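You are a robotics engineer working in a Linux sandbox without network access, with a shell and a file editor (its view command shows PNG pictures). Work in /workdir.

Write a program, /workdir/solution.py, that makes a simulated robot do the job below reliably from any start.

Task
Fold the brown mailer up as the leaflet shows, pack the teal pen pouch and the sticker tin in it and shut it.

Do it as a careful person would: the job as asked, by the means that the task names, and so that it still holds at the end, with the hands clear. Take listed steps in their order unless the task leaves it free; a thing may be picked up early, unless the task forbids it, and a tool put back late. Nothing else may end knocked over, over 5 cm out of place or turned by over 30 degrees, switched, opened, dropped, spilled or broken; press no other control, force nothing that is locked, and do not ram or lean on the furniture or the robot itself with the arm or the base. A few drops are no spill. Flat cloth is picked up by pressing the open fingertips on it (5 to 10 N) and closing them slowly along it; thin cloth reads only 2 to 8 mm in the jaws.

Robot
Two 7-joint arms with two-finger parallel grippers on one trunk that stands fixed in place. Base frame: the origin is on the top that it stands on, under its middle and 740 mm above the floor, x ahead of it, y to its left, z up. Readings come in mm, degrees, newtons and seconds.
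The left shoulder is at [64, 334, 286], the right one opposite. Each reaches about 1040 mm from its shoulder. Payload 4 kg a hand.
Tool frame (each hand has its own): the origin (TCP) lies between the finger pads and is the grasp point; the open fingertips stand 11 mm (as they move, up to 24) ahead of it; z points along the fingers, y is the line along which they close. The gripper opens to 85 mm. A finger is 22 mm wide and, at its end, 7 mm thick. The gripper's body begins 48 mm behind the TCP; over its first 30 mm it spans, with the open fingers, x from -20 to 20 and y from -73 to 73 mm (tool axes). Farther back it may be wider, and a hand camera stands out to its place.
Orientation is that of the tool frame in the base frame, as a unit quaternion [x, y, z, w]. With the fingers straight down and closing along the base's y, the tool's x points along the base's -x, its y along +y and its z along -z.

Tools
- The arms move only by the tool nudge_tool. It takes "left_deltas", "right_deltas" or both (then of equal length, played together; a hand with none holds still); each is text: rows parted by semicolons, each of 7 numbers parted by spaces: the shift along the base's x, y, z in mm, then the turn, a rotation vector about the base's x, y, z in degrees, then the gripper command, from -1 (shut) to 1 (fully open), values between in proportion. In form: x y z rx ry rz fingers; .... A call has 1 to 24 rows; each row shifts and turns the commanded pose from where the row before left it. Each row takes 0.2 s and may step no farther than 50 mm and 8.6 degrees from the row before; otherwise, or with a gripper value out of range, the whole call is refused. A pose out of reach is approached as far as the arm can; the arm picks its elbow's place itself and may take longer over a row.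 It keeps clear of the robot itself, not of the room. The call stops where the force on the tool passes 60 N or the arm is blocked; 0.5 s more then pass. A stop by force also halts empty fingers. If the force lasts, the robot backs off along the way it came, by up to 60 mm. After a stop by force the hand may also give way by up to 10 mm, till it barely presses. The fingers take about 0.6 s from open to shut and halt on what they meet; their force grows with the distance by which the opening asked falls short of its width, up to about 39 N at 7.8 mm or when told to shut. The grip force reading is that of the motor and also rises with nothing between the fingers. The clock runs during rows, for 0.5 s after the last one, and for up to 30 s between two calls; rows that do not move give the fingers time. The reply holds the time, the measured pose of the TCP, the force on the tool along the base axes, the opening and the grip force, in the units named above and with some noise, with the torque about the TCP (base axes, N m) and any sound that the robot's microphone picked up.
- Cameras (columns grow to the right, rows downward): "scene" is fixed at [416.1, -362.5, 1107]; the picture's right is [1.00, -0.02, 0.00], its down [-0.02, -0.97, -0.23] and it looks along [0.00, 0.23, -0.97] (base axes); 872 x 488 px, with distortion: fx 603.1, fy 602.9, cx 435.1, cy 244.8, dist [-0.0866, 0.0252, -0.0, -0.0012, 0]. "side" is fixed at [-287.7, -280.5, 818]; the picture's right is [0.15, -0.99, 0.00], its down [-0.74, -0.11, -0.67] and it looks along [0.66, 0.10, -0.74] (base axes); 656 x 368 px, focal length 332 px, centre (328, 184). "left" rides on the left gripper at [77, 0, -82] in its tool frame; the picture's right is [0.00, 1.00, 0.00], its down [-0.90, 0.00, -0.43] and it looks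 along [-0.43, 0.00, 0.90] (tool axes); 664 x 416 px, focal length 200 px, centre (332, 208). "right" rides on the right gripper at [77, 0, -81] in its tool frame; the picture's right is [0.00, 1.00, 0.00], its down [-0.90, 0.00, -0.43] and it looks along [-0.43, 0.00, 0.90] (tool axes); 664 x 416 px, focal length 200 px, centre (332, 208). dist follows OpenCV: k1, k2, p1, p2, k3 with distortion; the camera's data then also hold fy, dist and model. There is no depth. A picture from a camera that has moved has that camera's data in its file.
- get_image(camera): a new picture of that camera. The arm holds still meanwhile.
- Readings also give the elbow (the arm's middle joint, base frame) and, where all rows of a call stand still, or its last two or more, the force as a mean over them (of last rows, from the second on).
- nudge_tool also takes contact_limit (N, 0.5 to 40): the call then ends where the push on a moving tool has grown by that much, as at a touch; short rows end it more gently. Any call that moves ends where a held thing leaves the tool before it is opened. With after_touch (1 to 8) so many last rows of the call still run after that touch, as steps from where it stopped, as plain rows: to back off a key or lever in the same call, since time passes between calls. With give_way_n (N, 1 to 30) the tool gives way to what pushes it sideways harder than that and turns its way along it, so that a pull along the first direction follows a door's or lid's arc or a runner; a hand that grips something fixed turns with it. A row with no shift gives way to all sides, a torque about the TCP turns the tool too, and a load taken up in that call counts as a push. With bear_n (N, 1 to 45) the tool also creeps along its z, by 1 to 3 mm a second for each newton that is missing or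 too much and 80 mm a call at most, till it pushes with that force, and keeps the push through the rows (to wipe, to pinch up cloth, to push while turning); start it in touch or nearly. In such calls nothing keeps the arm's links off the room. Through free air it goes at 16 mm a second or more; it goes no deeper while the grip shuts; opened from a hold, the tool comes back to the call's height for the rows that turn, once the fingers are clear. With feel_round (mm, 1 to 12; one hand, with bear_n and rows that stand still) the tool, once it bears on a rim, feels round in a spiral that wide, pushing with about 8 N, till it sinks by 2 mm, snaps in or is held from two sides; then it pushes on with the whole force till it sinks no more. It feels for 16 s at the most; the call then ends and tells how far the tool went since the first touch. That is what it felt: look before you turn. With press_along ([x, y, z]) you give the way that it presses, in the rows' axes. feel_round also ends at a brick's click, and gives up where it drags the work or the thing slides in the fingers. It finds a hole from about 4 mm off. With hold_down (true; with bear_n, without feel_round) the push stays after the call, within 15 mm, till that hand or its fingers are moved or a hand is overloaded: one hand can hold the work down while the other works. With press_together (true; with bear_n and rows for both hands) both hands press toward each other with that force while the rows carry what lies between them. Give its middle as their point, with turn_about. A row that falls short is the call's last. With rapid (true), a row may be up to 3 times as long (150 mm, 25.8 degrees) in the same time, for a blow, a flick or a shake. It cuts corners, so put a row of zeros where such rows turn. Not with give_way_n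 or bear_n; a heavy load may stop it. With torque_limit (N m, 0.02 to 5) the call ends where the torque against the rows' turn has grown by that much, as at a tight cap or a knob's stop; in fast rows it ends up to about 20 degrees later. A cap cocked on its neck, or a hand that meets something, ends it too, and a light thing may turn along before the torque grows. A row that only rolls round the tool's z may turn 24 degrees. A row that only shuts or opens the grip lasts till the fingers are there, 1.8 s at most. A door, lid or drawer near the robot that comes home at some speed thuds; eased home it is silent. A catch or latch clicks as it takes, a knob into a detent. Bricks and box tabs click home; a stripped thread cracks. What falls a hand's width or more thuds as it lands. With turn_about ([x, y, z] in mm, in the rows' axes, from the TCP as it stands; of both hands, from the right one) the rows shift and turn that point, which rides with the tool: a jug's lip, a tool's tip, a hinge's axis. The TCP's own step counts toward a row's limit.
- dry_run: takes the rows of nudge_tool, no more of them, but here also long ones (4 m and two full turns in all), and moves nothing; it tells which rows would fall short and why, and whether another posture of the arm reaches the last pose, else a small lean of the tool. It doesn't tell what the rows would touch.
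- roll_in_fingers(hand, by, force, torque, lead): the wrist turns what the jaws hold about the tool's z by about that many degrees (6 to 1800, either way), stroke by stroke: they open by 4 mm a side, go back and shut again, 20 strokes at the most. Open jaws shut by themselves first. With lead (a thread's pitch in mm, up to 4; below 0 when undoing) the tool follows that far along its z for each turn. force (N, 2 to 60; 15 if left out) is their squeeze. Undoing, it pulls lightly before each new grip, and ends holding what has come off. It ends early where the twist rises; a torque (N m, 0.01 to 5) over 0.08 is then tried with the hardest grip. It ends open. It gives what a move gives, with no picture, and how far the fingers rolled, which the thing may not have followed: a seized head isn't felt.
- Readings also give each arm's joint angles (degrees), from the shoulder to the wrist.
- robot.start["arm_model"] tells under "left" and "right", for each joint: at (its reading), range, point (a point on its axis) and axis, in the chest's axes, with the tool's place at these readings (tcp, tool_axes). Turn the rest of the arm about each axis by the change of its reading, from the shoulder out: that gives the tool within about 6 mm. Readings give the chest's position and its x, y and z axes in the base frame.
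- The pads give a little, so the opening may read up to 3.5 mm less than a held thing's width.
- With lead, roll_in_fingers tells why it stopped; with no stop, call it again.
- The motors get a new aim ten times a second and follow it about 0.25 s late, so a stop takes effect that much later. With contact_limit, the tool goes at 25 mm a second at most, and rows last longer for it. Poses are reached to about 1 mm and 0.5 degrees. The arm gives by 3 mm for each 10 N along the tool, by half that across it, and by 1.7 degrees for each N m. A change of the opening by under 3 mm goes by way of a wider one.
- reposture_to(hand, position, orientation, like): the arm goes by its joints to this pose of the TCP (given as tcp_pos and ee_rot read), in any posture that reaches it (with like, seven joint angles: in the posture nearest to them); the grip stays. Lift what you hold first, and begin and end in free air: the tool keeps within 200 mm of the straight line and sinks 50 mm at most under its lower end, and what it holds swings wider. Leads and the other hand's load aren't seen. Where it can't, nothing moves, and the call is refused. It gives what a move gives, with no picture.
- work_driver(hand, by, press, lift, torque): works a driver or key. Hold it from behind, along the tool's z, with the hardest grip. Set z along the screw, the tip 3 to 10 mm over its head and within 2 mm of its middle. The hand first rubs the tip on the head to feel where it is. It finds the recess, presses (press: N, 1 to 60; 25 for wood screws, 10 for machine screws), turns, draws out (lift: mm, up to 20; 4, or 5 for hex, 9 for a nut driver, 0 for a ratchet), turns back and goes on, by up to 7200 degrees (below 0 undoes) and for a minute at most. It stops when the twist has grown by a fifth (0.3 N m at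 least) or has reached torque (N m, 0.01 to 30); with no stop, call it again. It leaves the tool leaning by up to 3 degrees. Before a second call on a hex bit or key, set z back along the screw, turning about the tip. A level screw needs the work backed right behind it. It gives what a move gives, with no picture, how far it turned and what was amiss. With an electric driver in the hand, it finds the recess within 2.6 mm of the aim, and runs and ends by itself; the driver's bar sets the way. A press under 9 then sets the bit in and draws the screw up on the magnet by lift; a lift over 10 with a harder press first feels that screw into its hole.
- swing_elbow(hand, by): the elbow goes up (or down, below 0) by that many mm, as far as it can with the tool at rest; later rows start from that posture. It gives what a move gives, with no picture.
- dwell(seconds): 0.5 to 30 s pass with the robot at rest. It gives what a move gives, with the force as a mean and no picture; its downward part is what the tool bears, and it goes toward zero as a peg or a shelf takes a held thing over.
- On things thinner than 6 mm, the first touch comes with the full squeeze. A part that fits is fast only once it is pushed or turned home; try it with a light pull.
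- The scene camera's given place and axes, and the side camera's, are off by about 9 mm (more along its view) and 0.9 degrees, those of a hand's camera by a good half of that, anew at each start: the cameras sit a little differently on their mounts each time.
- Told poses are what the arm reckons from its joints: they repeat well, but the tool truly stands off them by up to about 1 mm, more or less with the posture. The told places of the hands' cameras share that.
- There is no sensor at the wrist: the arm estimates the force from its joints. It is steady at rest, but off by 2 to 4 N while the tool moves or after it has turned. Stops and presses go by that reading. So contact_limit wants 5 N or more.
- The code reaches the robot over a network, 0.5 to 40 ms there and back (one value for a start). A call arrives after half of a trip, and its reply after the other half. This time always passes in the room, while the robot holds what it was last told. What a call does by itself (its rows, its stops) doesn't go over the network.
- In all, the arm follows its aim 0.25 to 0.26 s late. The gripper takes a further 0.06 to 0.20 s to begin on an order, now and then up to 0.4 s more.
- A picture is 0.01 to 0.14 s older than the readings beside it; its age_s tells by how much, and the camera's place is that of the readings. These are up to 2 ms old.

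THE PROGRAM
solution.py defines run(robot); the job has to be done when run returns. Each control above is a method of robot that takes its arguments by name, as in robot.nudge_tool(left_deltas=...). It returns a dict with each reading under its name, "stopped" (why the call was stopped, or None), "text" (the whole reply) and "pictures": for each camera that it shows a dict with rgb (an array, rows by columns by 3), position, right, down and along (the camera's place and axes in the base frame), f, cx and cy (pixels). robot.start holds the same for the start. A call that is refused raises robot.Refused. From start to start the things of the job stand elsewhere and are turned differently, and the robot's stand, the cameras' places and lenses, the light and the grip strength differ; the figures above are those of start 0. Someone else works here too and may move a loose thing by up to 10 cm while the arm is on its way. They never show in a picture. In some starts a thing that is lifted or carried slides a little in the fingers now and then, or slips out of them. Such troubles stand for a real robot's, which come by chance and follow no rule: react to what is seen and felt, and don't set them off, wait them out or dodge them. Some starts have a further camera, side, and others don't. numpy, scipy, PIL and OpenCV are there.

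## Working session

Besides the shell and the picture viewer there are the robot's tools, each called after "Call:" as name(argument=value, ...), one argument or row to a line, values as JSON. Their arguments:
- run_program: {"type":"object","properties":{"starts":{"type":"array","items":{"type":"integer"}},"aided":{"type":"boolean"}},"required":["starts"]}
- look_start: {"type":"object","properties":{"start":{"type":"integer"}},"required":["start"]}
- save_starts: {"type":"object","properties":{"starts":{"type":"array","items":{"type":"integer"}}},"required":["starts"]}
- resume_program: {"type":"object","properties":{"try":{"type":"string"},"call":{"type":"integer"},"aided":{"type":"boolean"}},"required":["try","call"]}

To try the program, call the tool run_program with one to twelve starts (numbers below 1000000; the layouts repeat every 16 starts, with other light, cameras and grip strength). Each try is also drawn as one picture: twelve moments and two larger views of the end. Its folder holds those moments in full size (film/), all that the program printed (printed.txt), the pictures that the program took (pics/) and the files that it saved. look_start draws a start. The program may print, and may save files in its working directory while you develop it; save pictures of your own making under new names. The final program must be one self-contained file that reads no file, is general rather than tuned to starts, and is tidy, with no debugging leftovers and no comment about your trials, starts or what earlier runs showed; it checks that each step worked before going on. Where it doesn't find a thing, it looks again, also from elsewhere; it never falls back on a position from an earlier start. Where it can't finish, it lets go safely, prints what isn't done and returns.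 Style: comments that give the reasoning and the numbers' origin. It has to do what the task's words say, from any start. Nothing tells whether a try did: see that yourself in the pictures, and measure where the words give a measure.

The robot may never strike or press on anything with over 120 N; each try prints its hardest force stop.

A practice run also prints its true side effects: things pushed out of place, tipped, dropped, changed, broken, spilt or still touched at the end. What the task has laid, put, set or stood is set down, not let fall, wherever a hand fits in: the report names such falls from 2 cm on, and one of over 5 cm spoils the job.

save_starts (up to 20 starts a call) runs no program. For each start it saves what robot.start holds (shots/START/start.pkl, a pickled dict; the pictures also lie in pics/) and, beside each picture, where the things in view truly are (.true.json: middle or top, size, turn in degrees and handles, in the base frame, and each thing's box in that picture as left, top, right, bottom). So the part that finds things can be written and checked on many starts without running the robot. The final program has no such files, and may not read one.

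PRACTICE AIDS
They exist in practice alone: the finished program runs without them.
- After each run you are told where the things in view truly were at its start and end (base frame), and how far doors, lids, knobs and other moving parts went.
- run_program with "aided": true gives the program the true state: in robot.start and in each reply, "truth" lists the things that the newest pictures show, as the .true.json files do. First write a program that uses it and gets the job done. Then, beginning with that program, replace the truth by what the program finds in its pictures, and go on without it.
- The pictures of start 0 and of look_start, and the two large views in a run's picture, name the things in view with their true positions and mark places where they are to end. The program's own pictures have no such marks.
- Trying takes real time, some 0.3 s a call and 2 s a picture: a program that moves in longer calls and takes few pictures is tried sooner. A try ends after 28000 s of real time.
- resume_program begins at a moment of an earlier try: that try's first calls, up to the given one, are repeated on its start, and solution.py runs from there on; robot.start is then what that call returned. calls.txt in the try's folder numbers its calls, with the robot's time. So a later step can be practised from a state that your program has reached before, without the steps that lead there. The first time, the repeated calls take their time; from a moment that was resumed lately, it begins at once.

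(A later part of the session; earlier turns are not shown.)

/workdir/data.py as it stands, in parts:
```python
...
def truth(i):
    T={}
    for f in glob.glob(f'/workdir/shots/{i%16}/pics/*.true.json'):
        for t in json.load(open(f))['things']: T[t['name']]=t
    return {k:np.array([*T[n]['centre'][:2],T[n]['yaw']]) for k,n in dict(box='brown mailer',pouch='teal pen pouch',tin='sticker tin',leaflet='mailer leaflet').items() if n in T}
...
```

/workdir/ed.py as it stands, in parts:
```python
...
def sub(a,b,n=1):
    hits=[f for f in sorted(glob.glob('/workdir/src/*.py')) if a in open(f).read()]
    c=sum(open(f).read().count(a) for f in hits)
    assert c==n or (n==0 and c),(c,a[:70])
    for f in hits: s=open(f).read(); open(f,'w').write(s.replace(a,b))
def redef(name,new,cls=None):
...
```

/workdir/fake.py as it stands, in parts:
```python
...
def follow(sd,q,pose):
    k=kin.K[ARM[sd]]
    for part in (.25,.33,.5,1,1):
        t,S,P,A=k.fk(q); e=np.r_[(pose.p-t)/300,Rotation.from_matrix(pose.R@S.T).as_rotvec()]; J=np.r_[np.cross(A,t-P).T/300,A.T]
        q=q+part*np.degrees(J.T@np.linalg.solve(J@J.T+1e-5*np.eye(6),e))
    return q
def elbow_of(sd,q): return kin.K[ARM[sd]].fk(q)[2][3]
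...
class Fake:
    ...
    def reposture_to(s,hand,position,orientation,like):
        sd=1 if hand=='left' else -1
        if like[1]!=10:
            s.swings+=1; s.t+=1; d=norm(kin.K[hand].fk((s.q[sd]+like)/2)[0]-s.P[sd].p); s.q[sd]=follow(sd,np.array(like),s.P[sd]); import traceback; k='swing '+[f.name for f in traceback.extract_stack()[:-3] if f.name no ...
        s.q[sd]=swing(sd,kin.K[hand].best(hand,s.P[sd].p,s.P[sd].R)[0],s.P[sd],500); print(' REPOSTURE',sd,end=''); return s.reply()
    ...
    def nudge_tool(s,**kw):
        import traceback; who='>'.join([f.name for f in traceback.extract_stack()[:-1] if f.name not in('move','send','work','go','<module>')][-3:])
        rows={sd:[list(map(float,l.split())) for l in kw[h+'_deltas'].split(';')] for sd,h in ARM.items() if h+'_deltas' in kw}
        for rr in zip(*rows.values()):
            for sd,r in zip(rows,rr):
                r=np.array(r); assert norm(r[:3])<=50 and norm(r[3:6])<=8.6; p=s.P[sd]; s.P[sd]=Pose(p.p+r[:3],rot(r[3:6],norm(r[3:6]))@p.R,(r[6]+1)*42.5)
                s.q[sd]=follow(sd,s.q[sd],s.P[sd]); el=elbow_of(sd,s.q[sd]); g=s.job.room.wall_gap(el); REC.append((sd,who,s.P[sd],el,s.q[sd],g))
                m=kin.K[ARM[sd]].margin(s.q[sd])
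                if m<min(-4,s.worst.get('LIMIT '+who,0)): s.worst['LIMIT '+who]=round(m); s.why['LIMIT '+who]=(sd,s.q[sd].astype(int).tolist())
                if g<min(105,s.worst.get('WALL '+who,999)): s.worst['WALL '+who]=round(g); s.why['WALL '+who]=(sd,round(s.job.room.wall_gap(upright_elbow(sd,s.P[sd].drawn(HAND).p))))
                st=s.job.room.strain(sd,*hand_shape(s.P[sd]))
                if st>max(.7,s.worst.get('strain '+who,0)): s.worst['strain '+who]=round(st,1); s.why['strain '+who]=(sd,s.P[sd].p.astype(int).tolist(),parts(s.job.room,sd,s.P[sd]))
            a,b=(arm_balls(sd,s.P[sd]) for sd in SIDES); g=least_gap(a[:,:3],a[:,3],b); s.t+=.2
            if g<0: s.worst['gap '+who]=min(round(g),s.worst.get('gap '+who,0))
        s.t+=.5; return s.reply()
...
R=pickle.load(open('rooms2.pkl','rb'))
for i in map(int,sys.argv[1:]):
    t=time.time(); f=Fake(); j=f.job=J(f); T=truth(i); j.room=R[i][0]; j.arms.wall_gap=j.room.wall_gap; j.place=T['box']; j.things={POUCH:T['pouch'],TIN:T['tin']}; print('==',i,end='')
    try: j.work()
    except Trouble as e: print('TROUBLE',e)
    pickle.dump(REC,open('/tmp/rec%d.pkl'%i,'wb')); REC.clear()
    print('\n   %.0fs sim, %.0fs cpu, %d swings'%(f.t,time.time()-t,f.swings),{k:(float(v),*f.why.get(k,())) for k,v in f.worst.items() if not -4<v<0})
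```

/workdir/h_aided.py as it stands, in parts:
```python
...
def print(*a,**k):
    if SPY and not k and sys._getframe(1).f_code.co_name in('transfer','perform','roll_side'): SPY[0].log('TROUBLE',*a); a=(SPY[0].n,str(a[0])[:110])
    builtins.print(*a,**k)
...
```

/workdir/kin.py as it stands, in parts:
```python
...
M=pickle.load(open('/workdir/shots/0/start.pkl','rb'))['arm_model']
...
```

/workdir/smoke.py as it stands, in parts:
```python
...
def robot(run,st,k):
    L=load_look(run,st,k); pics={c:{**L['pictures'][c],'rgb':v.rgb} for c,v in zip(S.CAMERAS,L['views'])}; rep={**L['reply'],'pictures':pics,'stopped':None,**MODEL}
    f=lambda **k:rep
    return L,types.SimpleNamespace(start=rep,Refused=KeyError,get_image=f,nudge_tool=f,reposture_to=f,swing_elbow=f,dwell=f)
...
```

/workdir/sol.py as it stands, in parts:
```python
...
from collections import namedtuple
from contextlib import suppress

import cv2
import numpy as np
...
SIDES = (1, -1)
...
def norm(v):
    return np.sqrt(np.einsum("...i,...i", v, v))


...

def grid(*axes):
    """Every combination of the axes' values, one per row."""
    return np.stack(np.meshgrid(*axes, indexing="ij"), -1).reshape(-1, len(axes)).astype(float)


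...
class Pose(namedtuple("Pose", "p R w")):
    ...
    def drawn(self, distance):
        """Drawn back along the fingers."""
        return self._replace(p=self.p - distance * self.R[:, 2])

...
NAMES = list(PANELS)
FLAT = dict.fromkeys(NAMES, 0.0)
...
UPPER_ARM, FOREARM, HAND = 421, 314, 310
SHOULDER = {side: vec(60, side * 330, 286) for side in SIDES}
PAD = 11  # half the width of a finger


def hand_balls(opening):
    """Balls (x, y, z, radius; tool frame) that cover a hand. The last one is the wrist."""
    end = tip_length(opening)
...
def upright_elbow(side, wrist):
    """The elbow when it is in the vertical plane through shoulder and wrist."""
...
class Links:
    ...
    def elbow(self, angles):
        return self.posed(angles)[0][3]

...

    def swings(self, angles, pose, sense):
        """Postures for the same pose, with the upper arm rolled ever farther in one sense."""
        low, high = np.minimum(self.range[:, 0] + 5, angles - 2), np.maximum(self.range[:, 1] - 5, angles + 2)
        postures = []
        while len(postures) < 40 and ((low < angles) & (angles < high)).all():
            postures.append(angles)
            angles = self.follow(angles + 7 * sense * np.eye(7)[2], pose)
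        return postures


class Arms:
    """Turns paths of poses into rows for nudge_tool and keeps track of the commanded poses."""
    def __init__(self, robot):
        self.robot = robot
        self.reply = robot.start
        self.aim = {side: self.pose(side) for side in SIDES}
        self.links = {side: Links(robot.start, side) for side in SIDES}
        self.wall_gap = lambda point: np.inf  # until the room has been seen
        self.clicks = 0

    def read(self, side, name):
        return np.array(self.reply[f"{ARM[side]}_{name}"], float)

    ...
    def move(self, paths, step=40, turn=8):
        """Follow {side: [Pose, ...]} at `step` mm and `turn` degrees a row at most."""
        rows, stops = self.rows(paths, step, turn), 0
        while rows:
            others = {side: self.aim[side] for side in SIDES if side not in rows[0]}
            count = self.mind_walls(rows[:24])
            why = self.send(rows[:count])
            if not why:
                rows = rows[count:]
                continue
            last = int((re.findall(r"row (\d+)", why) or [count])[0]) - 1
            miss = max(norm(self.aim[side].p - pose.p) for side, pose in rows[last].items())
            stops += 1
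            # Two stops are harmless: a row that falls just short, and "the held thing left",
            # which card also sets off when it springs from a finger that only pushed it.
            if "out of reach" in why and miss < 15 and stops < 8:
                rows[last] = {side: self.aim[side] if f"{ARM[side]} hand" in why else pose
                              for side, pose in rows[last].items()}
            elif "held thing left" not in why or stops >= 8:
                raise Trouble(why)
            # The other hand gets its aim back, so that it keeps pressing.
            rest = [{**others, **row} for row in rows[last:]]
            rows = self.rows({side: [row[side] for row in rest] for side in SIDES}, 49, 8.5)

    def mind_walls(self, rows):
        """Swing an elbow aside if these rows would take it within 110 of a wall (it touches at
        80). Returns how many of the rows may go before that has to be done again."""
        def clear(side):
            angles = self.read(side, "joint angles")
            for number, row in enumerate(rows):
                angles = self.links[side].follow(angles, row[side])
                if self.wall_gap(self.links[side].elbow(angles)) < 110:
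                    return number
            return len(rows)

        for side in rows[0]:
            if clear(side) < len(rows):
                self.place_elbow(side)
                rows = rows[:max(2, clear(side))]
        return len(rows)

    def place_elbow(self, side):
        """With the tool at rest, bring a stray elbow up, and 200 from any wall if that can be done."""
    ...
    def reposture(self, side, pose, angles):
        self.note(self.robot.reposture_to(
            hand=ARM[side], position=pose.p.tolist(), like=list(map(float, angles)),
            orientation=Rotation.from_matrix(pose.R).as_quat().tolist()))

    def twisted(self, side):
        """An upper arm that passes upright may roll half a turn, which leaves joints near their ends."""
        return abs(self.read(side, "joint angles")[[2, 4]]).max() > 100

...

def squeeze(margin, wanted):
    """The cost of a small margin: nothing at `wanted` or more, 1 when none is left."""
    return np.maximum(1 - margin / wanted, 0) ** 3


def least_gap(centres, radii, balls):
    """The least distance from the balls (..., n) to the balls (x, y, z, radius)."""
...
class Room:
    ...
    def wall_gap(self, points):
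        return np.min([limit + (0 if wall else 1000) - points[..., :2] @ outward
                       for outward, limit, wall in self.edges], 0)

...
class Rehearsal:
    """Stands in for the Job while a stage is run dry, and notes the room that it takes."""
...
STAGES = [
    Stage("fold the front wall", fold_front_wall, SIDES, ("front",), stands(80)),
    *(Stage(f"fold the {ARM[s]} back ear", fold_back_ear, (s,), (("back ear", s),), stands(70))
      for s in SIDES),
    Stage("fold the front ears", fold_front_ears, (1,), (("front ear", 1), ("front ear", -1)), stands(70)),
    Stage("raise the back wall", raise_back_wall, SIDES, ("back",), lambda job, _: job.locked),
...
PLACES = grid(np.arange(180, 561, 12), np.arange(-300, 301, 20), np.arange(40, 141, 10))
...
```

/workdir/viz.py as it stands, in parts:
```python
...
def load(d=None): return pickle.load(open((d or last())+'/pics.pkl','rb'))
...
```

```bash
cd /workdir && ./mk >/dev/null; python3 -c "
from data import *
from sol import *
import kin
R=pickle.load(open('rooms2.pkl','rb'))
for i in range(16): print(i,[int(R[i][0].wall_gap(SHOULDER[s])) for s in SIDES],end='; ')
print(kin.M['left']['range'])
"; cat el.py | head -30; grep -l "blocked" runs/0[45]*/log.txt runs/06*/log.txt
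```

```text
0 [118, 778]; 1 [118, 508]; 2 [507, 118]; 3 [222, 483]; 4 [222, 398]; 5 [318, 508]; 6 [270, 350]; 7 [366, 555]; 8 [374, 564]; 9 [118, 523]; 10 [318, 507]; 11 [118, 502]; 12 [414, 507]; 13 [118, 508]; 14 [684, 118]; 15 [326, 515]; [[-175.0, 175.0], [-126.0, 126.0], [-175.0, 175.0], [2.0, 145.0], [-175.0, 175.0], [-117.0, 117.0], [-175.0, 175.0]]
from sol import *
import sys,kin
np.set_printoptions(precision=0,suppress=True,linewidth=190)
def follow(sd,q,p,R):
    k=kin.K[ARM[sd]]
    for part in list(1/np.arange(12,0,-1))+[1]:
        t,S,P,A=k.fk(q); e=np.r_[(p-t)/300,Rotation.from_matrix(R@S.T).as_rotvec()]; J=np.r_[np.cross(A,t-P).T/300,A.T]
        q=q+part*np.degrees(J.T@np.linalg.solve(J@J.T+1e-6*np.eye(6),e))
    return q
for run in sys.argv[1:]:
    rows=[l.split() for l in open(f'runs/{run}/joints.txt')]; names={l.split()[0]:' '.join(l.split()[2:4]) for l in open(f'runs/{run}/log.txt') if l[0].isdigit()}
    for sd,o in ((1,2),(-1,19)):
        prev=None; out=[]
        for r in rows:
            d=np.array(r[o:o+17],float); P=Pose(d[:3],Rotation.from_quat(d[3:7]).as_matrix(),0); w=P.drawn(HAND).p; up=upright_elbow(sd,w); lat=unit(np.cross(Z,w-SHOULDER[sd])); dev=(d[7:10]-up)@lat
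            if prev is not None and abs(d[10:]-prev[10:]).max()>5:
                k=kin.K[ARM[sd]]; q=follow(sd,prev[10:],*k.fk(d[10:])[:2]); pd=(k.fk(q)[2][3]-up)@lat
                if abs(dev)>60 or abs(pd-dev)>15: print(sd,r[0],names[r[0]].split('>')[-1].split()[0],'dev %.0f pred %.0f was %.0f'%(dev,pd,pdev),d[10:])
            prev=d; pdev=dev
runs/040_start14/log.txt
runs/054_start305/log.txt
runs/054_start313/log.txt
runs/054_start317/log.txt
runs/055_start305/log.txt
runs/060_start414/log.txt
```

```bash
cd /workdir && cat ed.py; cp -r src /tmp/src_060; cat > /tmp/e.py <<'EOF'
from ed import *
redef('mind_walls','''    def foresee(self, side, path, angles=None):
        """At each pose of a path, the elbow's gap to the walls and the arm's greatest roll."""
        links, angles = self.links[side], self.read(side, "joint angles") if angles is None else angles
        postures = np.array(list(accumulate(path, links.follow, initial=angles))[1:])
        return self.wall_gap(np.array(list(map(links.elbow, postures)))), abs(postures[:, ROLLS]).max(1)

    def mind_elbows(self, rows):
        """Swing an elbow aside if these rows would take it within 105 of a wall (it touches at 80)
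        or twist its arm. Returns how many of the rows may go before that has to be done again."""
        for side in rows[0]:
            path = [row[side] for row in rows]
            gaps, rolls = self.foresee(side, path)
            if gaps.min() < 105 or rolls.max() > TWISTED:
                self.place_elbow(side, path)
                gaps, _ = self.foresee(side, path)
                rows = rows[:max(2, np.argmax(np.r_[gaps, 0] < 105))]
        return len(rows)
''',cls='Arms')
redef('place_elbow','''    def place_elbow(self, side, path=()):
        """With the tool at rest, swing the elbow as near to upright as the walls and the arm's
        rolls allow, here and along the path to come."""
        def cost(angles):
            gaps, rolls = self.foresee(side, [pose, *path], angles)
            return (norm(links.elbow(angles) - upright) / 200 + 10 * squeeze(gaps.min() - 80, 60)
                    + 3 * squeeze(175 - rolls.max(), 120))

        links, pose, now = self.links[side], self.aim[side], self.read(side, "joint angles")
        upright = upright_elbow(side, pose.drawn(HAND).p)
        ways = [links.swings(now, pose, sense) for sense in SIDES]
        way = min((way[:end] for way in ways for end in range(1, len(way) + 1)), key=lambda w: cost(w[-1]))
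        if cost(way[-1]) < cost(now) - 0.4:
            with suppress(self.robot.Refused):
                for angles in way[1:]:
                    self.reposture(side, pose, angles)
''',cls='Arms')
redef('swings','''    def swings(self, angles, pose, sense):
        """Postures for the same pose, with the upper arm rolled ever farther in one sense. They
        are so close together that the tool strays by only about 1 mm between them."""
        low = np.minimum(self.range[:, 0] + 5, angles - 2)
        high = np.maximum(self.range[:, 1] - 5, angles + 2)
        postures = []
        while len(postures) < 40 and ((low < angles) & (angles < high)).all():
            postures.append(angles)
            angles = self.follow(angles + 7 * sense * np.eye(7)[2], pose)
        return postures[::3]
''',cls='Links')
sub('self.mind_walls(rows[:24])','self.mind_elbows(rows[:24])')
sub('self.wall_gap = lambda point: np.inf ','self.wall_gap = lambda points: np.full(len(points), np.inf) ')
sub('''        """An upper arm that passes upright may roll half a turn, which leaves joints near their ends."""
        return abs(self.read(side, "joint angles")[[2, 4]]).max() > 100''','''        return abs(self.read(side, "joint angles")[ROLLS]).max() > TWISTED''')
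sub('''PAD = 11  # half the width of a finger
''','''PAD = 11  # half the width of a finger
# The joints that roll the upper arm and the forearm. An upper arm that passes upright may roll
# half a turn, which leaves joints near their ends at 175 degrees.
ROLLS, TWISTED = [2, 4], 100
''')
sub('''def squeeze(margin, wanted):
    """The cost of a small margin: nothing at `wanted` or more, 1 when none is left."""
    return np.maximum(1 - margin / wanted, 0) ** 3


''','')
sub('''def grid(*axes):''','''def squeeze(margin, wanted):
    """The cost of a small margin: nothing at `wanted` or more, 1 when none is left."""
    return np.maximum(1 - margin / wanted, 0) ** 3


def grid(*axes):''')
sub('from contextlib import suppress\n','from contextlib import suppress\nfrom itertools import accumulate\n')
EOF
python3 /tmp/e.py 2>&1 | tail -3 || true; PYTHONPATH=. python3 /tmp/e.py; ./mk; python3 - <<'EOF'
s=open('/workdir/fake.py').read()
s=s.replace("""        q=q+part*np.degrees(J.T@np.linalg.solve(J@J.T+1e-5*np.eye(6),e))
""","""        for _ in range(3):
            n=q+part*np.degrees(J.T@np.linalg.solve(J@J.T+(1e-5 if _==0 else 3e-3)*np.eye(6),e)); out=(n<LIM[:,0])|(n>LIM[:,1]); out[[3,5,6]]=False
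            if not out.any(): break
            J=J*~out
        q=n
""").replace("import kin\n","import kin\nLIM=np.array(kin.M['left']['range'])*.97\n").replace("'mind_walls'","'mind_elbows'")
s=s.replace("""for i in map(int,sys.argv[1:]):
""","""for n in map(int,sys.argv[1:]):
    import copy; i=n%16; rng=np.random.default_rng(n); R=pickle.load(open('rooms2.pkl','rb'))
    if n>15: r=R[i][0]; r.edges=[(o,l+rng.uniform(-4,4),w) for o,l,w in r.edges]; r.leaflet=r.leaflet+rng.uniform(-1,1,3)*(8,8,2)
    if n==414: vars(r).update(pickle.load(open('runs/060_start414/state006.pkl','rb'))[2])
""").replace("print('==',i,end='')","print('==',n,end='')")
s=s.replace("                m=kin.K","                if abs(s.q[sd][[0,2,4]]).max()>max(150,s.worst.get('ROLL '+who,0)): s.worst['ROLL '+who]=round(abs(s.q[sd][[0,2,4]]).max()); s.why['ROLL '+who]=(sd,s.q[sd][[0,2,4]].astype(int).tolist())\n                m=kin.K")
s=s.replace("g<min(105,","g<min(100,")
open('/workdir/fake.py','w').write(s)
EOF
ls runs/060_start414/state* | head -2
```

```text
import glob
def sub(a,b,n=1):
    hits=[f for f in sorted(glob.glob('/workdir/src/*.py')) if a in open(f).read()]
    c=sum(open(f).read().count(a) for f in hits)
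    assert c==n or (n==0 and c),(c,a[:70])
    for f in hits: s=open(f).read(); open(f,'w').write(s.replace(a,b))
def redef(name,new,cls=None):
    "replace (or delete) a top-level def/class, or a method of cls"
    import ast
    for f in sorted(glob.glob('/workdir/src/*.py')):
        s=open(f).read(); body=ast.parse(s).body
        if cls: body=[m for c in body if getattr(c,'name',0)==cls for m in c.body]
        for n in body:
            if getattr(n,'name',0)==name:
                L=s.split('\n'); a=min([n.lineno]+[d.lineno for d in n.decorator_list])-1; b=n.end_lineno
                if not new.strip(): b+=1 if cls else 2
                open(f,'w').write('\n'.join(L[:a]+(new.strip('\n').split('\n') if new.strip() else [])+L[b:])); return
    raise KeyError(name)
runs/060_start414/state006.pkl
runs/060_start414/state112.pklTraceback (most recent call last):
  File "/tmp/e.py", line 2, in <module>
    redef('mind_walls','''    def foresee(self, side, path, angles=None):
    ~~~~~^^^^^^^^^^^^^^^^^^^^^^^^^^^^^^^^^^^^^^^^^^^^^^^^^^^^^^^^^^^^^^^^
            """At each pose of a path, the elbow's gap to the walls and the arm's greatest roll."""
            ^^^^^^^^^^^^^^^^^^^^^^^^^^^^^^^^^^^^^^^^^^^^^^^^^^^^^^^^^^^^^^^^^^^^^^^^^^^^^^^^^^^^^^^
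    ...<14 lines>...
            return len(rows)
            ^^^^^^^^^^^^^^^^
    ''',cls='Arms')
    ^^^^^^^^^^^^^^^
  File "/workdir/ed.py", line 18, in redef
    raise KeyError(name)
KeyError: 'mind_walls'
```

```bash
cd /workdir && grep -c "mind_elbows\|ROLLS" src/30_arms.py; ./mk; time ./fk "414 0 1 2" "9 11 13 14"
```

```text
5

 414 T0.7 S 12 [180 0 130] S 11 [336 -80 100] S 9 [312 -60 120] S 7 [300 -120 90] S 5 [288 -60 80] T0.1 T0.0 S 2 [288 -160 90] 655s sim, 48s cpu, 75 swings {'swing travel': (65.0,), 'dev': (1.1,), 'swing go_to': (5.0,), 'swing sweep': (3.0,), 'swing lock_side': (2.0,), 'strain perform>fold_wings>pinch': (1.0, -1, [231, -286, 160], 'near3'), 'strain perform>fold_wings': (1.0, 1, [361, -48, 156], 'gap0')}
 0 S 12 [432 -240 80] S 9 [432 -240 100] T0.4 T0.1 T0.1 S 3 [324 -160 100] 574s sim, 40s cpu, 47 swings {'swing travel': (47.0,), 'dev': (1.1,)}
 1 T0.2 S 12 [324 -60 100] S 8 [348 -60 90] S 6 [312 -140 100] T0.0 T0.0 575s sim, 33s cpu, 42 swings {'swing travel': (36.0,), 'dev': (1.1,), 'swing bend_side': (3.0,), 'swing lock_side': (3.0,)}
 2 T0.9 S 12 [408 240 100] S 9 [408 240 80] T0.0 S 4 [324 160 80] T0.0 592s sim, 39s cpu, 67 swings {'swing travel': (67.0,), 'dev': (1.1,), 'strain perform>prepare>slide': (1.1, -1, [148, -73, 22], 'gap-1')}
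 9 T0.7 S 12 [312 -60 80] S 10 [324 60 90] S 8 [276 40 50] S 6 [312 -140 100] T0.0 T0.0 593s sim, 38s cpu, 36 swings {'swing travel': (28.0,), 'dev': (1.0,), 'swing go_to': (3.0,), 'swing sweep': (3.0,), 'swing lock_side': (2.0,)}
 11 S 12 [324 -60 100] S 8 [348 -60 90] S 6 [312 -140 100] T0.3 T0.1 563s sim, 34s cpu, 46 swings {'swing travel': (36.0,), 'dev': (1.2,), 'swing sweep': (4.0,), 'swing bend_side': (3.0,), 'swing lock_side': (3.0,)}
 13 T0.3 S 12 [324 -60 100] S 8 [348 -60 90] S 6 [312 -140 100] T0.0 T0.0 581s sim, 34s cpu, 55 swings {'swing travel': (45.0,), 'dev': (1.1,), 'swing sweep': (5.0,), 'swing bend_side': (2.0,), 'swing lock_side': (3.0,)}
 14 T0.7 S 12 [180 0 130] S 11 [336 -80 100] S 9 [312 -60 120] S 7 [300 -120 90] S 5 [288 -60 80] T0.1 T0.0 S 2 [288 -160 90] 655s sim, 48s cpu, 75 swings {'swing travel': (65.0,), 'dev': (1.1,), 'swing go_to': (5.0,), 'swing sweep': (3.0,), 'swing lock_side': (2.0,), 'strain perform>fold_wings>pinch': (1.0, -1, [231, -286, 160], 'near3'), 'strain perform>fold_wings': (1.0, 1, [361, -48, 156], 'gap0')}
real	2m40.053s
user	4m58.195s
sys	0m12.547s
```

```bash
cd /workdir && cat /tmp/src_060/*.py > sol.py && python3 fake.py 414 | tail -1 | cut -c1-900; ./mk; ./fk "3 4 5 6 30" "7 8 10 12 15 46" | sed 's/.*cpu//'
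```

```text
   701s sim, 47s cpu, 117 swings {'swing travel': (93.0,), 'dev': (1.0,), 'swing mind_walls': (24.0,), 'ROLL perform>fold_wings>pinch': (159.0, -1, [141, 159, -16]), 'strain perform>fold_wings>pinch': (1.0, -1, [231, -286, 160], 'near3'), 'strain perform>fold_wings': (1.0, 1, [361, -48, 156], 'gap0'), 'ROLL perform>fold_wings': (177.0, -1, [177, 169, 4]), 'WALL perform>fold_wings': (70.0, -1, 174), 'ROLL perform>fold_wings>let_go': (173.0, -1, [173, 156, 6]), 'WALL perform>fold_wings>let_go': (82.0, -1, 174), 'ROLL reach>travel>go_to': (177.0, -1, [177, 165, 0])}

, 25 swings {'swing travel': (20.0,), 'dev': (0.9,), 'swing lock_side': (5.0,)}
, 46 swings {'swing travel': (39.0,), 'dev': (1.0,), 'swing lock_side': (7.0,)}
, 47 swings {'swing travel': (47.0,), 'dev': (1.1,)}
, 36 swings {'swing travel': (36.0,), 'dev': (0.9,)}
, 103 swings {'swing travel': (86.0,), 'dev': (1.5,), 'swing sweep': (4.0,), 'swing lock_side': (3.0,), 'swing go_to': (2.0,), 'WALL perform>fold_wings>pinch': (76.0, -1, 116), 'swing pinch': (3.0,), 'swing fold_wings': (5.0,), 'strain perform>fold_wings': (1.8, 1, [353, -70, 137], 'gap-6'), 'strain perform>fold_wings>let_go': (0.9, 1, [354, -82, 118], 'gap2')}
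, 35 swings {'swing travel': (35.0,), 'dev': (0.9,)}
, 47 swings {'strain pick>travel>go_to': (0.9, 1, [148, -270, 101], 'other28 gap7'), 'strain transfer>transfer>pick': (0.9, 1, [148, -270, 101], 'other28 gap7'), 'swing travel': (47.0,), 'dev': (1.0,)}
, 44 swings {'swing travel': (44.0,), 'dev': (1.1,)}
, 45 swings {'swing travel': (45.0,), 'dev': (0.9,)}
, 53 swings {'swing travel': (53.0,), 'dev': (1.1,)}
, 97 swings {'swing go_to': (13.0,), 'dev': (1.1,), 'swing travel': (77.0,), 'swing sweep': (4.0,), 'swing lock_side': (2.0,), 'strain perform>fold_wings>pinch': (1.0, -1, [231, -286, 160], 'near3'), 'swing fold_wings': (1.0,), 'strain perform>fold_wings': (0.9, 1, [359, -61, 137], 'gap2'), 'strain perform>fold_wings>let_go': (0.9, 1, [358, -73, 118], 'bend2 gap8')}
```

```bash
cd /workdir && W=260 ./lg 060 407 228 262; awk '$1>=232 && $1<=244 {printf "%s %s | tcp %s %s %s | elbow %s %s %s | q %s %s %s %s %s %s %s || tcp %s %s %s | elbow %s %s %s\n",$1,$2,$3,$4,$5,$10,$11,$12,$13,$14,$15,$16,$17,$18,$19,$20,$21,$22,$27,$28,$29}' runs/060_start407/joints.txt; grep -n "TRANSFER\|TROUBLE" runs/060_start407/log.txt | cut -c1-130 | tail -8
```

```text
228 402s transfer>pick l[91 4 139] F[0 0 -1] w0 r*[-336 -27 24] F[-2 -2 -3] w0
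TROUBLE pen pouch: it does not sit well in the fingers
229 403s transfer>let_go l[91 4 139] F[0 0 -1] w0 r*[-336 -27 24] F[-2 -2 -2] w24
230 404s transfer>let_go l[91 4 139] F[0 1 0] w0 r*[-358 -1 85] F[-1 -1 -1] w24
SIGHT 25 pen pouch True expected [   5. -207.   74.] seen [  84. -212.   75.] true ([83.0, -214.0, 11.0], 75.0, 0)
TRANSFER pouch 1.2 1 y-45 lean30 [  84 -212   75] [255 265  90]
234 408s travel>go_to l*[-225 -125 87] F[-0 0 -1] w72 r[-358 -1 85] F[-0 -1 0] w24
SIGHT 26 pen pouch True expected [  84. -212.   75.] seen [  89. -216.   75.] true ([83.0, -214.0, 11.0], 75.0, 0)
238 410s transfer>pick l*[-223 -132 16] F[0 1 0] w72 r[-358 -0 85] F[-0 -1 0] w24
239 412s transfer>pick l*[-224 -130 13] F[0 0 -1] w52 r[-358 -1 85] F[-0 -1 0] w24
240 412s transfer>pick l*[-225 -130 28] F[1 0 -1] w52 r[-358 -1 85] F[-0 -1 0] w24
241 415s travel>go_to l*[-225 -130 210] F[1 0 -1] w52 r[-358 -0 85] F[-0 -1 0] w24 | left hand out of reach, approached as fa: row 6 (row 6: the arm would meet the other arm; short by 8.0 mm and 0.0 degrees)
242 416s travel>go_to l*[-224 -130 210] F[1 1 -1] w52 r*[-358 -0 84] F[-0 -1 0] w24 | left hand out of reach, approached as fa: row 2 (row 2: the arm would meet the other arm; short by 41.0 mm and 0.0 degrees)
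TROUBLE pen pouch: left hand out of reach, approached as far as the arm can: row 2 (row 2: the arm would meet the other arm; short by 41.0 mm and 0.0 degrees)
243 419s travel>go_to l*[-227 -125 27] F[1 1 -0] w52 r[-358 -0 84] F[-0 -1 0] w24
244 420s transfer>put l*[-226 -125 13] F[2 0 2] w52 r[-358 -0 84] F[-0 -1 0] w24
245 421s transfer>put l*[-226 -125 13] F[1 -1 -1] w57 r[-358 -0 84] F[-1 -1 0] w24
246 423s transfer>put l*[-227 -125 104] F[0 0 -1] w57 r[-358 -0 84] F[-0 -1 0] w24
TRANSFER pouch 1.2 1 y-45 lean30 [  83 -212   75] [255 265  90]
250 426s travel>go_to l*[-225 -126 86] F[0 -0 -1] w72 r[-358 -0 84] F[-0 -1 0] w24
SIGHT 28 pen pouch True expected [  83. -212.   75.] seen [  84. -213.   75.] true ([78.0, -210.0, 11.0], 75.0, 0)
254 428s transfer>pick l*[-225 -127 16] F[1 1 0] w72 r[-358 -0 84] F[-0 -1 0] w24
255 429s transfer>pick l*[-227 -125 12] F[1 -0 -1] w52 r[-358 -0 84] F[-0 -1 0] w24
256 430s transfer>pick l*[-227 -125 27] F[2 -1 -2] w52 r[-358 -0 84] F[0 -1 0] w24
257 433s travel>go_to l*[-227 -125 200] F[1 -0 -1] w52 r[-358 -0 84] F[-0 -1 0] w24 | left hand out of reach, approached as fa: row 6 (row 6: the arm would meet the other arm; short by 19.0 mm and 0.0 degrees)
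TROUBLE pen pouch: left hand out of reach, approached as far as the arm can: row 6 (row 6: the arm would meet the other arm; short by 19.0 mm and 0.0 degrees)
258 436s travel>go_to l*[-227 -123 27] F[1 -0 -2] w52 r[-358 -0 84] F[-0 -1 -0] w24
259 436s transfer>put l*[-227 -124 12] F[1 0 2] w52 r[-358 -0 84] F[-0 -1 -0] w24
260 437s transfer>put l*[-227 -124 13] F[0 -0 -0] w57 r[-358 -0 84] F[-0 -1 -0] w24
261 439s transfer>put l*[-227 -125 103] F[1 0 -1] w57 r[-358 -0 84] F[-0 -1 -0] w24
TRANSFER pouch 1.2 1 y-45 lean30 [  81 -212   75] [255 265  90]
234 go_to | tcp 127.0 -223.1 100.3 | elbow 221.0 11.9 509.1 | q 64.0 58.2 -13.7 60.0 -13.8 79.6 -53.4 || tcp -71.5 -184.6 105.6 | elbow -99.0 -207.9 656.0
238 pick | tcp 132.3 -227.5 29.4 | elbow 232.1 -9.1 466.9 | q 64.0 64.7 -13.1 59.7 -13.4 74.1 -50.7 || tcp -71.6 -184.6 105.6 | elbow -99.0 -207.9 656.0
239 pick | tcp 132.5 -227.5 30.2 | elbow 232.1 -9.1 466.9 | q 63.9 64.7 -13.2 59.7 -13.4 74.1 -50.7 || tcp -71.5 -184.6 105.6 | elbow -99.0 -207.9 656.0
240 pick | tcp 132.0 -227.1 45.3 | elbow 229.0 -5.2 477.0 | q 64.0 63.2 -13.2 59.8 -13.4 75.2 -51.3 || tcp -71.5 -184.6 105.6 | elbow -99.0 -207.9 656.0
241 go_to | tcp 132.1 -227.1 227.7 | elbow 208.0 32.8 545.0 | q 64.5 52.3 -13.9 48.0 -14.7 96.5 -59.2 || tcp -71.6 -184.6 105.6 | elbow -99.0 -207.9 656.0
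242 go_to | tcp 132.5 -227.4 227.8 | elbow 208.0 32.8 545.0 | q 64.5 52.2 -13.9 48.0 -14.8 96.4 -59.2 || tcp -71.8 -184.7 104.5 | elbow -100.1 -207.0 655.1
243 go_to | tcp 127.9 -224.3 45.2 | elbow 227.0 -2.9 482.0 | q 64.2 62.4 -13.1 61.7 -13.7 73.7 -51.1 || tcp -71.8 -184.6 104.6 | elbow -100.0 -208.1 655.1
244 put | tcp 127.9 -223.9 30.3 | elbow 230.1 -7.0 473.0 | q 64.1 63.9 -13.1 61.6 -13.7 72.8 -50.5 || tcp -71.9 -184.6 104.6 | elbow -100.0 -208.1 655.1
278:TRANSFER pouch 1.3 1 y-45 lean30 [  78 -212   74] [255 265  90]
285:TROUBLE pen pouch: left hand out of reach, approached as far as the arm can: row 2 (row 2: the arm would meet the other arm; s
290:TRANSFER pouch 1.3 1 y-45 lean30 [  78 -213   74] [255 265  90]
297:TROUBLE pen pouch: left hand out of reach, approached as far as the arm can: row 6 (row 6: the arm would meet the other arm; s
302:TROUBLE fold the right side: there is no room for the work
323:TRANSFER pouch 1.2 1 y-45 lean30 [  75 -206   74] [255 265  90]
402:TRANSFER pouch 0.2 1 y-4 lean12 [254 264  88] [273 -21  10]
420:TRANSFER r tin 0.1 1 y-9 lean25 [226 372  80] [271 -22  99]
```

```bash
cd /workdir && cat runs/0[456]*/log.txt | grep -v TROUBLE | grep -o "[a-z_>]* l.*\(out of reach\|stopped\).*" | sed 's/ l[*[].*| / /; s/[-0-9.]\+/N/g; s/left\|right/H/g; s/approached as fa//' | cut -c1-150 | sort | uniq -c | sort -rn | head -30
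```

```text
     67 s lock_side>draw stopped in row N (H hand): the held thing H the tool; the commanded pose is now the measured one
     11 travel>go_to H hand out of reach, : row N (row N: the arm would meet the other arm; short by N mm and N degrees)
      9 pick>travel H hand out of reach, : row N (row N: joint N at its end (N is at the shoulder); short by N mm and N degrees)
      8 recover>let_go stopped in row N (H hand): the arm was blocked (upper arm on something outside); the commanded pose is now the measured one
      6 travel>go_to stopped in row N (H hand): the held thing H the tool; the commanded pose is now the measured one
      5 roll_side>lock_side stopped in row N (H hand): the arm was blocked (upper arm on something outside); the commanded pose is now the measured one
      4 roll_side>lock_side stopped in row N (H hand): the held thing H the tool; the commanded pose is now the measured one
      4 draw>m stopped in row N (H hand): the held thing H the tool; the commanded pose is now the measured one
      3 swing_elbow H hand out of reach, : row N
      3 go>travel stopped in row N (H hand): the arm was blocked (forearm on something outside); the commanded pose is now the measured one
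      2 recover>let_go stopped in row N (H hand): the arm was blocked; the commanded pose is now the measured one
      2 recover>let_go stopped in row N (H hand): the arm was blocked (forearm on something outside); the commanded pose is now the measured one
      2  stopped in row N (H hand): the held thing H the tool; the commanded pose is now the measured one
      1 travel>go_to stopped in row N (H hand): the arm was blocked (upper arm on something outside); the commanded pose is now the measured one
      1 recover>let_go H hand out of reach, approached as f: row N (row N: the arm can't take that pose from this posture; short by N mm and N degrees)
      1 raise_back_wall>let_go stopped in row N (H hand): the held thing H the tool; the commanded pose is now the measured one
      1 put>travel stopped in row N (H hand): the held thing H the tool; the commanded pose is now the measured one
      1 perform>fold_wings stopped in row N (H hand): the arm was blocked (upper arm on something outside); the commanded pose is now the measured one
      1  stopped in row N (H hand): the arm was blocked (upper arm on something outside); the commanded pose is now the measured one
```

```bash
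cd /workdir && python3 -c "
from data import *
from sol import *
np.set_printoptions(precision=0,suppress=True,linewidth=190)
R=pickle.load(open('/tmp/rec30.pkl','rb'))
R=[r for r in R if r[0]==-1]
k=[i for i,r in enumerate(R) if 'fold_wings>pinch' in r[1]][0]
for r in R[k-6:k+22]: print(r[1][-16:],r[2].p,r[3],r[4],int(r[5]))
"
```

```text
Traceback (most recent call last):
  File "<string>", line 5, in <module>
    R=pickle.load(open('/tmp/rec30.pkl','rb'))
                  ~~~~^^^^^^^^^^^^^^^^^^^^^^^
FileNotFoundError: [Errno 2] No such file or directory: '/tmp/rec30.pkl'
```

```bash
cd /workdir && sed -i "s#'/tmp/rec%d.pkl'%i#'/tmp/rec%d.pkl'%n#" fake.py && ./fk "30 62" "78 94" | sed "s/'swing [a-z_]*': ([0-9.]*,),//g"; python3 -c "
from data import *
from sol import *
np.set_printoptions(precision=0,suppress=True,linewidth=190)
R=pickle.load(open('/tmp/rec30.pkl','rb'))
R=[r for r in R if r[0]==-1]
k=[i for i,r in enumerate(R) if 'fold_wings>pinch' in r[1]][0]
for r in R[k-6:k+16]: print(r[1][-16:],r[2].p,r[3],r[4],int(r[5]))
"
```

```text
 30 T0.7 S 12 [180 0 130] S 11 [336 -60 100] S 9 [336 -60 120] S 7 [312 -140 90] S 5 [288 -60 80] T0.1 T0.0 S 2 [300 -180 100] 693s sim, 46s cpu, 103 swings { 'dev': (1.5,),    'WALL perform>fold_wings>pinch': (76.0, -1, 116),   'strain perform>fold_wings': (1.8, 1, [353, -70, 137], 'gap-6'), 'strain perform>fold_wings>let_go': (0.9, 1, [354, -82, 118], 'gap2')}
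 62 T0.6 S 12 [180 0 130] T0.0 S 11 [348 -120 100] S 6 [264 20 110] T0.1 T0.0 S 2 [312 -180 100] 731s sim, 48s cpu, 125 swings { 'dev': (1.1,),    'strain reach>travel>go_to': (0.9, -1, [279, -324, 219], 'gap2'), 'strain perform>fold_wings': (1.2, 1, [365, -70, 137], 'gap-2'), 'strain perform>fold_wings>let_go': (0.8, 1, [334, -88, 98], 'gap2')}
 78 T0.7 S 12 [180 -80 130] S 11 [336 -80 100] S 9 [312 -60 120] S 7 [300 -120 90] S 5 [288 -60 80] T0.1 T0.0 S 2 [288 -160 90] 668s sim, 42s cpu, 82 swings { 'dev': (1.1,),    'strain perform>fold_wings>pinch': (0.9, -1, [231, -286, 160], 'near3'), 'strain perform>fold_wings': (1.3, 1, [361, -48, 156], 'gap-3')}
 94 T0.7 S 12 [180 -80 130] S 11 [336 -100 100] S 9 [312 -60 120] S 7 [300 -120 90] S 5 [288 -60 80] T0.1 T0.0 S 2 [288 -160 90] 665s sim, 43s cpu, 80 swings { 'dev': (1.1,),    'strain perform>fold_wings>pinch': (1.0, -1, [231, -286, 160], 'near3'), 'strain perform>fold_wings': (1.2, 1, [361, -48, 156], 'gap-2')}
ach>travel>go_to [ 332. -265.  228.] [  80. -230.  694.] [ 85.  13.  96. 123. -24.  64. -38.] 219
ach>travel>go_to [ 311. -284.  225.] [  69. -232.  695.] [ 93.  13. 108. 126. -22.  64. -36.] 216
ach>travel>go_to [ 290. -304.  222.] [  65. -222.  693.] [ 95.  14. 118. 129. -22.  65. -32.] 227
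ach>travel>go_to [ 268. -325.  219.] [  65. -214.  691.] [ 95.  15. 126. 131. -22.  66. -27.] 234
ach>travel>go_to [ 268. -325.  219.] [  65. -214.  691.] [ 95.  15. 126. 131. -22.  66. -27.] 234
ach>travel>go_to [ 268. -325.  219.] [  65. -214.  691.] [ 95.  15. 126. 131. -22.  66. -27.] 234
fold_wings>pinch [ 267. -319.  190.] [  71. -247.  698.] [ 93.  11. 117. 136. -21.  57. -31.] 202
fold_wings>pinch [ 266. -314.  160.] [  71. -373.  704.] [ 89.  -7.  97. 140.  -4.  42. -59.] 75
fold_wings>pinch [ 266. -314.  160.] [  77. -329.  707.] [114.  -1. 128. 139. -11.  44. -47.] 119
rform>fold_wings [ 270. -313.  160.] [  89. -296.  704.] [ 63.   5.  79. 139. -19.  47. -36.] 152
rform>fold_wings [ 273. -312.  160.] [  96. -285.  703.] [ 61.   7.  77. 138. -20.  48. -30.] 163
rform>fold_wings [ 276. -310.  161.] [ 102. -278.  701.] [ 60.   8.  74. 137. -20.  49. -25.] 171
rform>fold_wings [ 278. -308.  161.] [ 107. -272.  700.] [ 58.   9.  73. 136. -21.  50. -21.] 176
rform>fold_wings [ 281. -305.  161.] [ 111. -267.  699.] [ 58.  10.  71. 135. -21.  50. -18.] 181
rform>fold_wings [ 283. -303.  161.] [ 115. -263.  698.] [ 57.  11.  69. 134. -20.  51. -14.] 185
rform>fold_wings [ 285. -300.  161.] [ 117. -260.  697.] [ 57.  12.  67. 133. -20.  51. -11.] 189
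rform>fold_wings [ 287. -297.  161.] [ 119. -257.  696.] [ 57.  12.  66. 133. -20.  52.  -8.] 191
rform>fold_wings [ 289. -294.  161.] [ 120. -255.  696.] [ 57.  12.  64. 132. -19.  52.  -5.] 194
rform>fold_wings [ 290. -291.  161.] [ 121. -253.  695.] [ 57.  13.  63. 131. -18.  52.  -2.] 196
rform>fold_wings [ 291. -288.  161.] [ 122. -251.  695.] [ 57.  13.  62. 131. -18.  52.   1.] 197
rform>fold_wings [ 292. -285.  161.] [ 122. -250.  694.] [ 57.  13.  60. 130. -17.  52.   3.] 199
rform>fold_wings [ 293. -281.  161.] [ 121. -249.  694.] [ 58.  13.  59. 130. -16.  52.   6.] 200
```

```bash
cd /workdir && cat > /tmp/e.py <<'EOF'
from ed import *
sub('''"""At each pose of a path, the elbow's gap to the walls and the arm's greatest roll."""''','''"""At each pose of a path, the elbow's gap to the walls and the roll of the upper arm."""''')
sub('abs(postures[:, ROLLS]).max(1)','abs(postures[:, 2])')
sub('''        """Swing an elbow aside if these rows would take it within 105 of a wall (it touches at 80)
        or twist its arm. Returns how many of the rows may go before that has to be done again."""''',
'''        """Swing an elbow if these rows would take it within 105 of a wall (it touches at 80) or
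        roll its upper arm towards 90 degrees, where small steps can fling the elbow about.
        Returns how many of the rows may go before that has to be done again."""''')
sub('rolls.max() > TWISTED:','rolls.max() > 70:')
sub('''        """With the tool at rest, swing the elbow as near to upright as the walls and the arm's
        rolls allow, here and along the path to come."""''','''        """With the tool at rest, swing the elbow as near to upright (no roll) as the walls allow,
        here and along the path to come."""''')
sub('''            return (norm(links.elbow(angles) - upright) / 200 + 10 * squeeze(gaps.min() - 80, 60)
                    + 3 * squeeze(175 - rolls.max(), 120))''','''            return (rolls.max() / 55) ** 2 + 15 * squeeze(gaps.min() - 80, 60)''')
sub('''        upright = upright_elbow(side, pose.drawn(HAND).p)
        ways''','        ways')
sub('''# The joints that roll the upper arm and the forearm. An upper arm that passes upright may roll
# half a turn, which leaves joints near their ends at 175 degrees.
ROLLS, TWISTED = [2, 4], 100
''','')
sub('''        return abs(self.read(side, "joint angles")[ROLLS]).max() > TWISTED''','''        """An upper arm that passes upright may roll half a turn, which leaves joints near their ends."""
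        return abs(self.read(side, "joint angles")[[2, 4]]).max() > 100''')
EOF
python3 /tmp/e.py; ./mk; sed -i "s/max()>max(150,s.worst.get('ROLL '+who,0)): s.worst\['ROLL '+who\]=round(abs(s.q\[sd\]\[\[0,2,4\]\]).max())/max()>150 or abs(s.q[sd][2])>80: s.worst['ROLL '+who]=round(abs(s.q[sd][1]))/" fake.py; cat > fk <<'EOF'
#!/bin/bash
# fk A B : offline planner on two lists of layouts
(python3 fake.py $1 > /tmp/f1 & python3 fake.py $2 > /tmp/f2; wait; cat /tmp/f1 /tmp/f2 | sed 's/  */ /g; s/\[ /[/g; s/ T [a-z ]* \([0-9.]*\)[^]]*][^]]*]/ T\1/g; s/[+-]1\[[^]]*]>\[[^]]*] //g' | tr -d '\n' | sed 's/==/\n/g' | sed "s/ S [0-9]* \[[^]]*]/ S/g; s/'swing \([a-z_]*\)': (\([0-9]*\).0,)/\1 \2/g; s/s sim, [0-9]*s cpu, [0-9]* swings//"); echo
EOF
./fk "30 62 414 0 1 2" "78 94 9 11 13 7"
```

```text
 30 T0.7 S S S S S T0.1 T0.0 S 691 {travel 75, 'dev': (1.0,), slide 7, sweep 4, lock_side 2, go_to 10, fold_wings 4, 'strain perform>fold_wings': (1.8, 1, [353, -70, 137], 'gap-6'), 'strain perform>fold_wings>let_go': (0.9, 1, [354, -82, 118], 'gap2')}
 62 T0.6 S T0.0 S S T0.1 T0.0 S 712 {go_to 12, 'dev': (1.1,), travel 82, sweep 7, lock_side 3, 'strain reach>travel>go_to': (0.9, -1, [279, -324, 219], 'gap2'), pinch 4, 'strain perform>fold_wings': (1.2, 1, [365, -70, 137], 'gap-2'), 'strain perform>fold_wings>let_go': (0.8, 1, [334, -88, 98], 'gap2')}
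 414 T0.7 S S S S S T0.1 T0.0 S 680 {travel 80, 'dev': (1.1,), slide 7, sweep 6, lock_side 3, go_to 2, 'strain perform>fold_wings>pinch': (1.0, -1, [231, -286, 160], 'near3'), 'strain perform>fold_wings': (1.0, 1, [361, -48, 156], 'gap0'), fold_wings 2}
 0 S S T0.4 T0.1 T0.1 S 555 {travel 28, 'dev': (1.0,)}
 1 T0.2 S S S T0.0 T0.0 597 {travel 53, 'dev': (1.1,), sweep 6, bend_side 2, lock_side 3}
 2 T0.9 S S T0.0 S T0.0 576 {travel 44, 'dev': (1.1,), go_to 7, 'strain perform>prepare>slide': (1.1, -1, [148, -73, 22], 'gap-1')}
 78 T0.7 S S S S S T0.1 T0.0 S 671 {travel 66, 'dev': (1.1,), slide 8, sweep 5, lock_side 3, go_to 2, 'strain perform>fold_wings>pinch': (0.9, -1, [231, -286, 160], 'near3'), 'strain perform>fold_wings': (1.3, 1, [361, -48, 156], 'gap-3'), fold_wings 1}
 94 T0.7 S S S S S T0.1 T0.0 S 684 {travel 75, 'dev': (1.1,), slide 8, sweep 9, lock_side 3, go_to 3, 'strain perform>fold_wings>pinch': (1.0, -1, [231, -286, 160], 'near3'), 'strain perform>fold_wings': (1.2, 1, [361, -48, 156], 'gap-2')}
 9 T0.7 S S S S T0.0 T0.0 619 {travel 51, 'dev': (1.1,), go_to 11}
 11 S S S T0.3 T0.1 573 {travel 46, 'dev': (1.1,), sweep 5, bend_side 2, lock_side 3}
 13 T0.3 S S S T0.0 T0.0 592 {travel 56, 'dev': (1.1,), sweep 5, bend_side 2, lock_side 3}
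 7 S S T0.4 S S T0.5 T0.1 T0.0 S 645 {travel 52, 'dev': (0.9,)}
```

```bash
cd /workdir && python3 -c "
from data import *
from sol import *
np.set_printoptions(precision=2,suppress=True,linewidth=190)
R=pickle.load(open('rooms2.pkl','rb'))
folds=FLAT; re={}
for st in STAGES:
    for s in st.sides: re[st,s]=Rehearsal(st,s,folds)
    folds={n:min(re[st,s].folds[n] for s in st.sides) for n in NAMES}
room=R[14][0]
for st in STAGES:
    c=np.min([re[st,s].cost(room,PLACES) for s in st.sides],0); 
    fine=np.vstack([p+grid(range(-8,9,4),range(-10,11,5),(-5,-2.5,0,2.5,5)) for p in PLACES[np.argsort(c)[:6]]]); f=np.min([re[st,s].cost(room,fine) for s in st.sides],0)
    print(st.name,c.min().round(2),PLACES[c.argmin()],f.min().round(2),fine[f.argmin()])
print(truth(14))
"; ./lo 057 318 | tail -12 | cut -c1-220
```

```text
fold the front wall 0.08 [204. -60.  60.] 0.06 [216.  -90.   62.5]
fold the left back ear 0.05 [300. -80.  90.] 0.02 [308.  -85.   92.5]
fold the right back ear 0.03 [312.  40. 110.] 0.01 [300.   45.  102.5]
fold the front ears 0.0 [240.   0.  90.] 0.0 [244.  -5.  90.]
raise the back wall 0.11 [276. -40. 130.] 0.08 [280. -35. 130.]
fold the left side 0.01 [ 312. -180.   90.] 0.01 [ 292. -150.   85.]
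fold the right side 0.02 [300.  20. 110.] 0.01 [292.  70. 105.]
pack the pen pouch 0.0 [204.   0.  90.] 0.0 [220.  10.  90.]
pack the sticker tin 0.0 [204.   0.  90.] 0.0 [220.  10.  90.]
crease the tuck flap 0.01 [240. 100.  80.] 0.01 [232. 120.  80.]
fold the wings in 0.96 [ 288. -160.   90.] 0.47 [ 292. -175.   95.]
shut the lid 0.0 [276. -40.  90.] 0.0 [304. -55.  90.]
{'box': array([138., 160., 129.]), 'pouch': array([ 72., 545., 164.]), 'tin': array([  37., -133., -142.]), 'leaflet': array([454., 195., -73.])}
75 left back ear: L14 be+=10(0); L15 be+=87(89);
114 right back ear: L17 be-=13(14); L18 be-=86(86);
137 front ears: L22 fe+=90(90) fe-=90(90);
166 raise the back wall: L24 back=89(88) be+=90(88); L25 mv7 t-=7(0) i-=3(6); L26 mv7 fe+=90(106) be+=94(85) t-=50(47) i-=17(23); {228 row 1 (right hand): the held thing left the tool; the comman} {235 click, click} L27 
242 left side: L28 back=85(85) be-=90(90); L32 i+=16(12); L33 o+=45(45) t+=47(36) i+=19(32); {301 click, click} L34 o+=90(90) t+=92(90) i+=87(90);
304 pack the pen pouch:
    TRANSFER pouch 0.1 1 y-4 lean12 [ 71 543 165] [ 357 -198 180] L41 front=84(84);
341 pack the sticker tin:
    TRANSFER r tin 0 -1 y0 lean0 [ 535 -123 0] [ 355 -196 90]
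370 crease the tuck flap: L50 lid=1(0) tuck=38(38);
395 wings in: L52 front=90(90); L54 mv6 back=89(89) lid=57(55) tuck=29(28) w+=88(88) w-=88(88);
430 shut the lid: L55 tuck=29(16); L56 lid=90(88) tuck=89(87);
```

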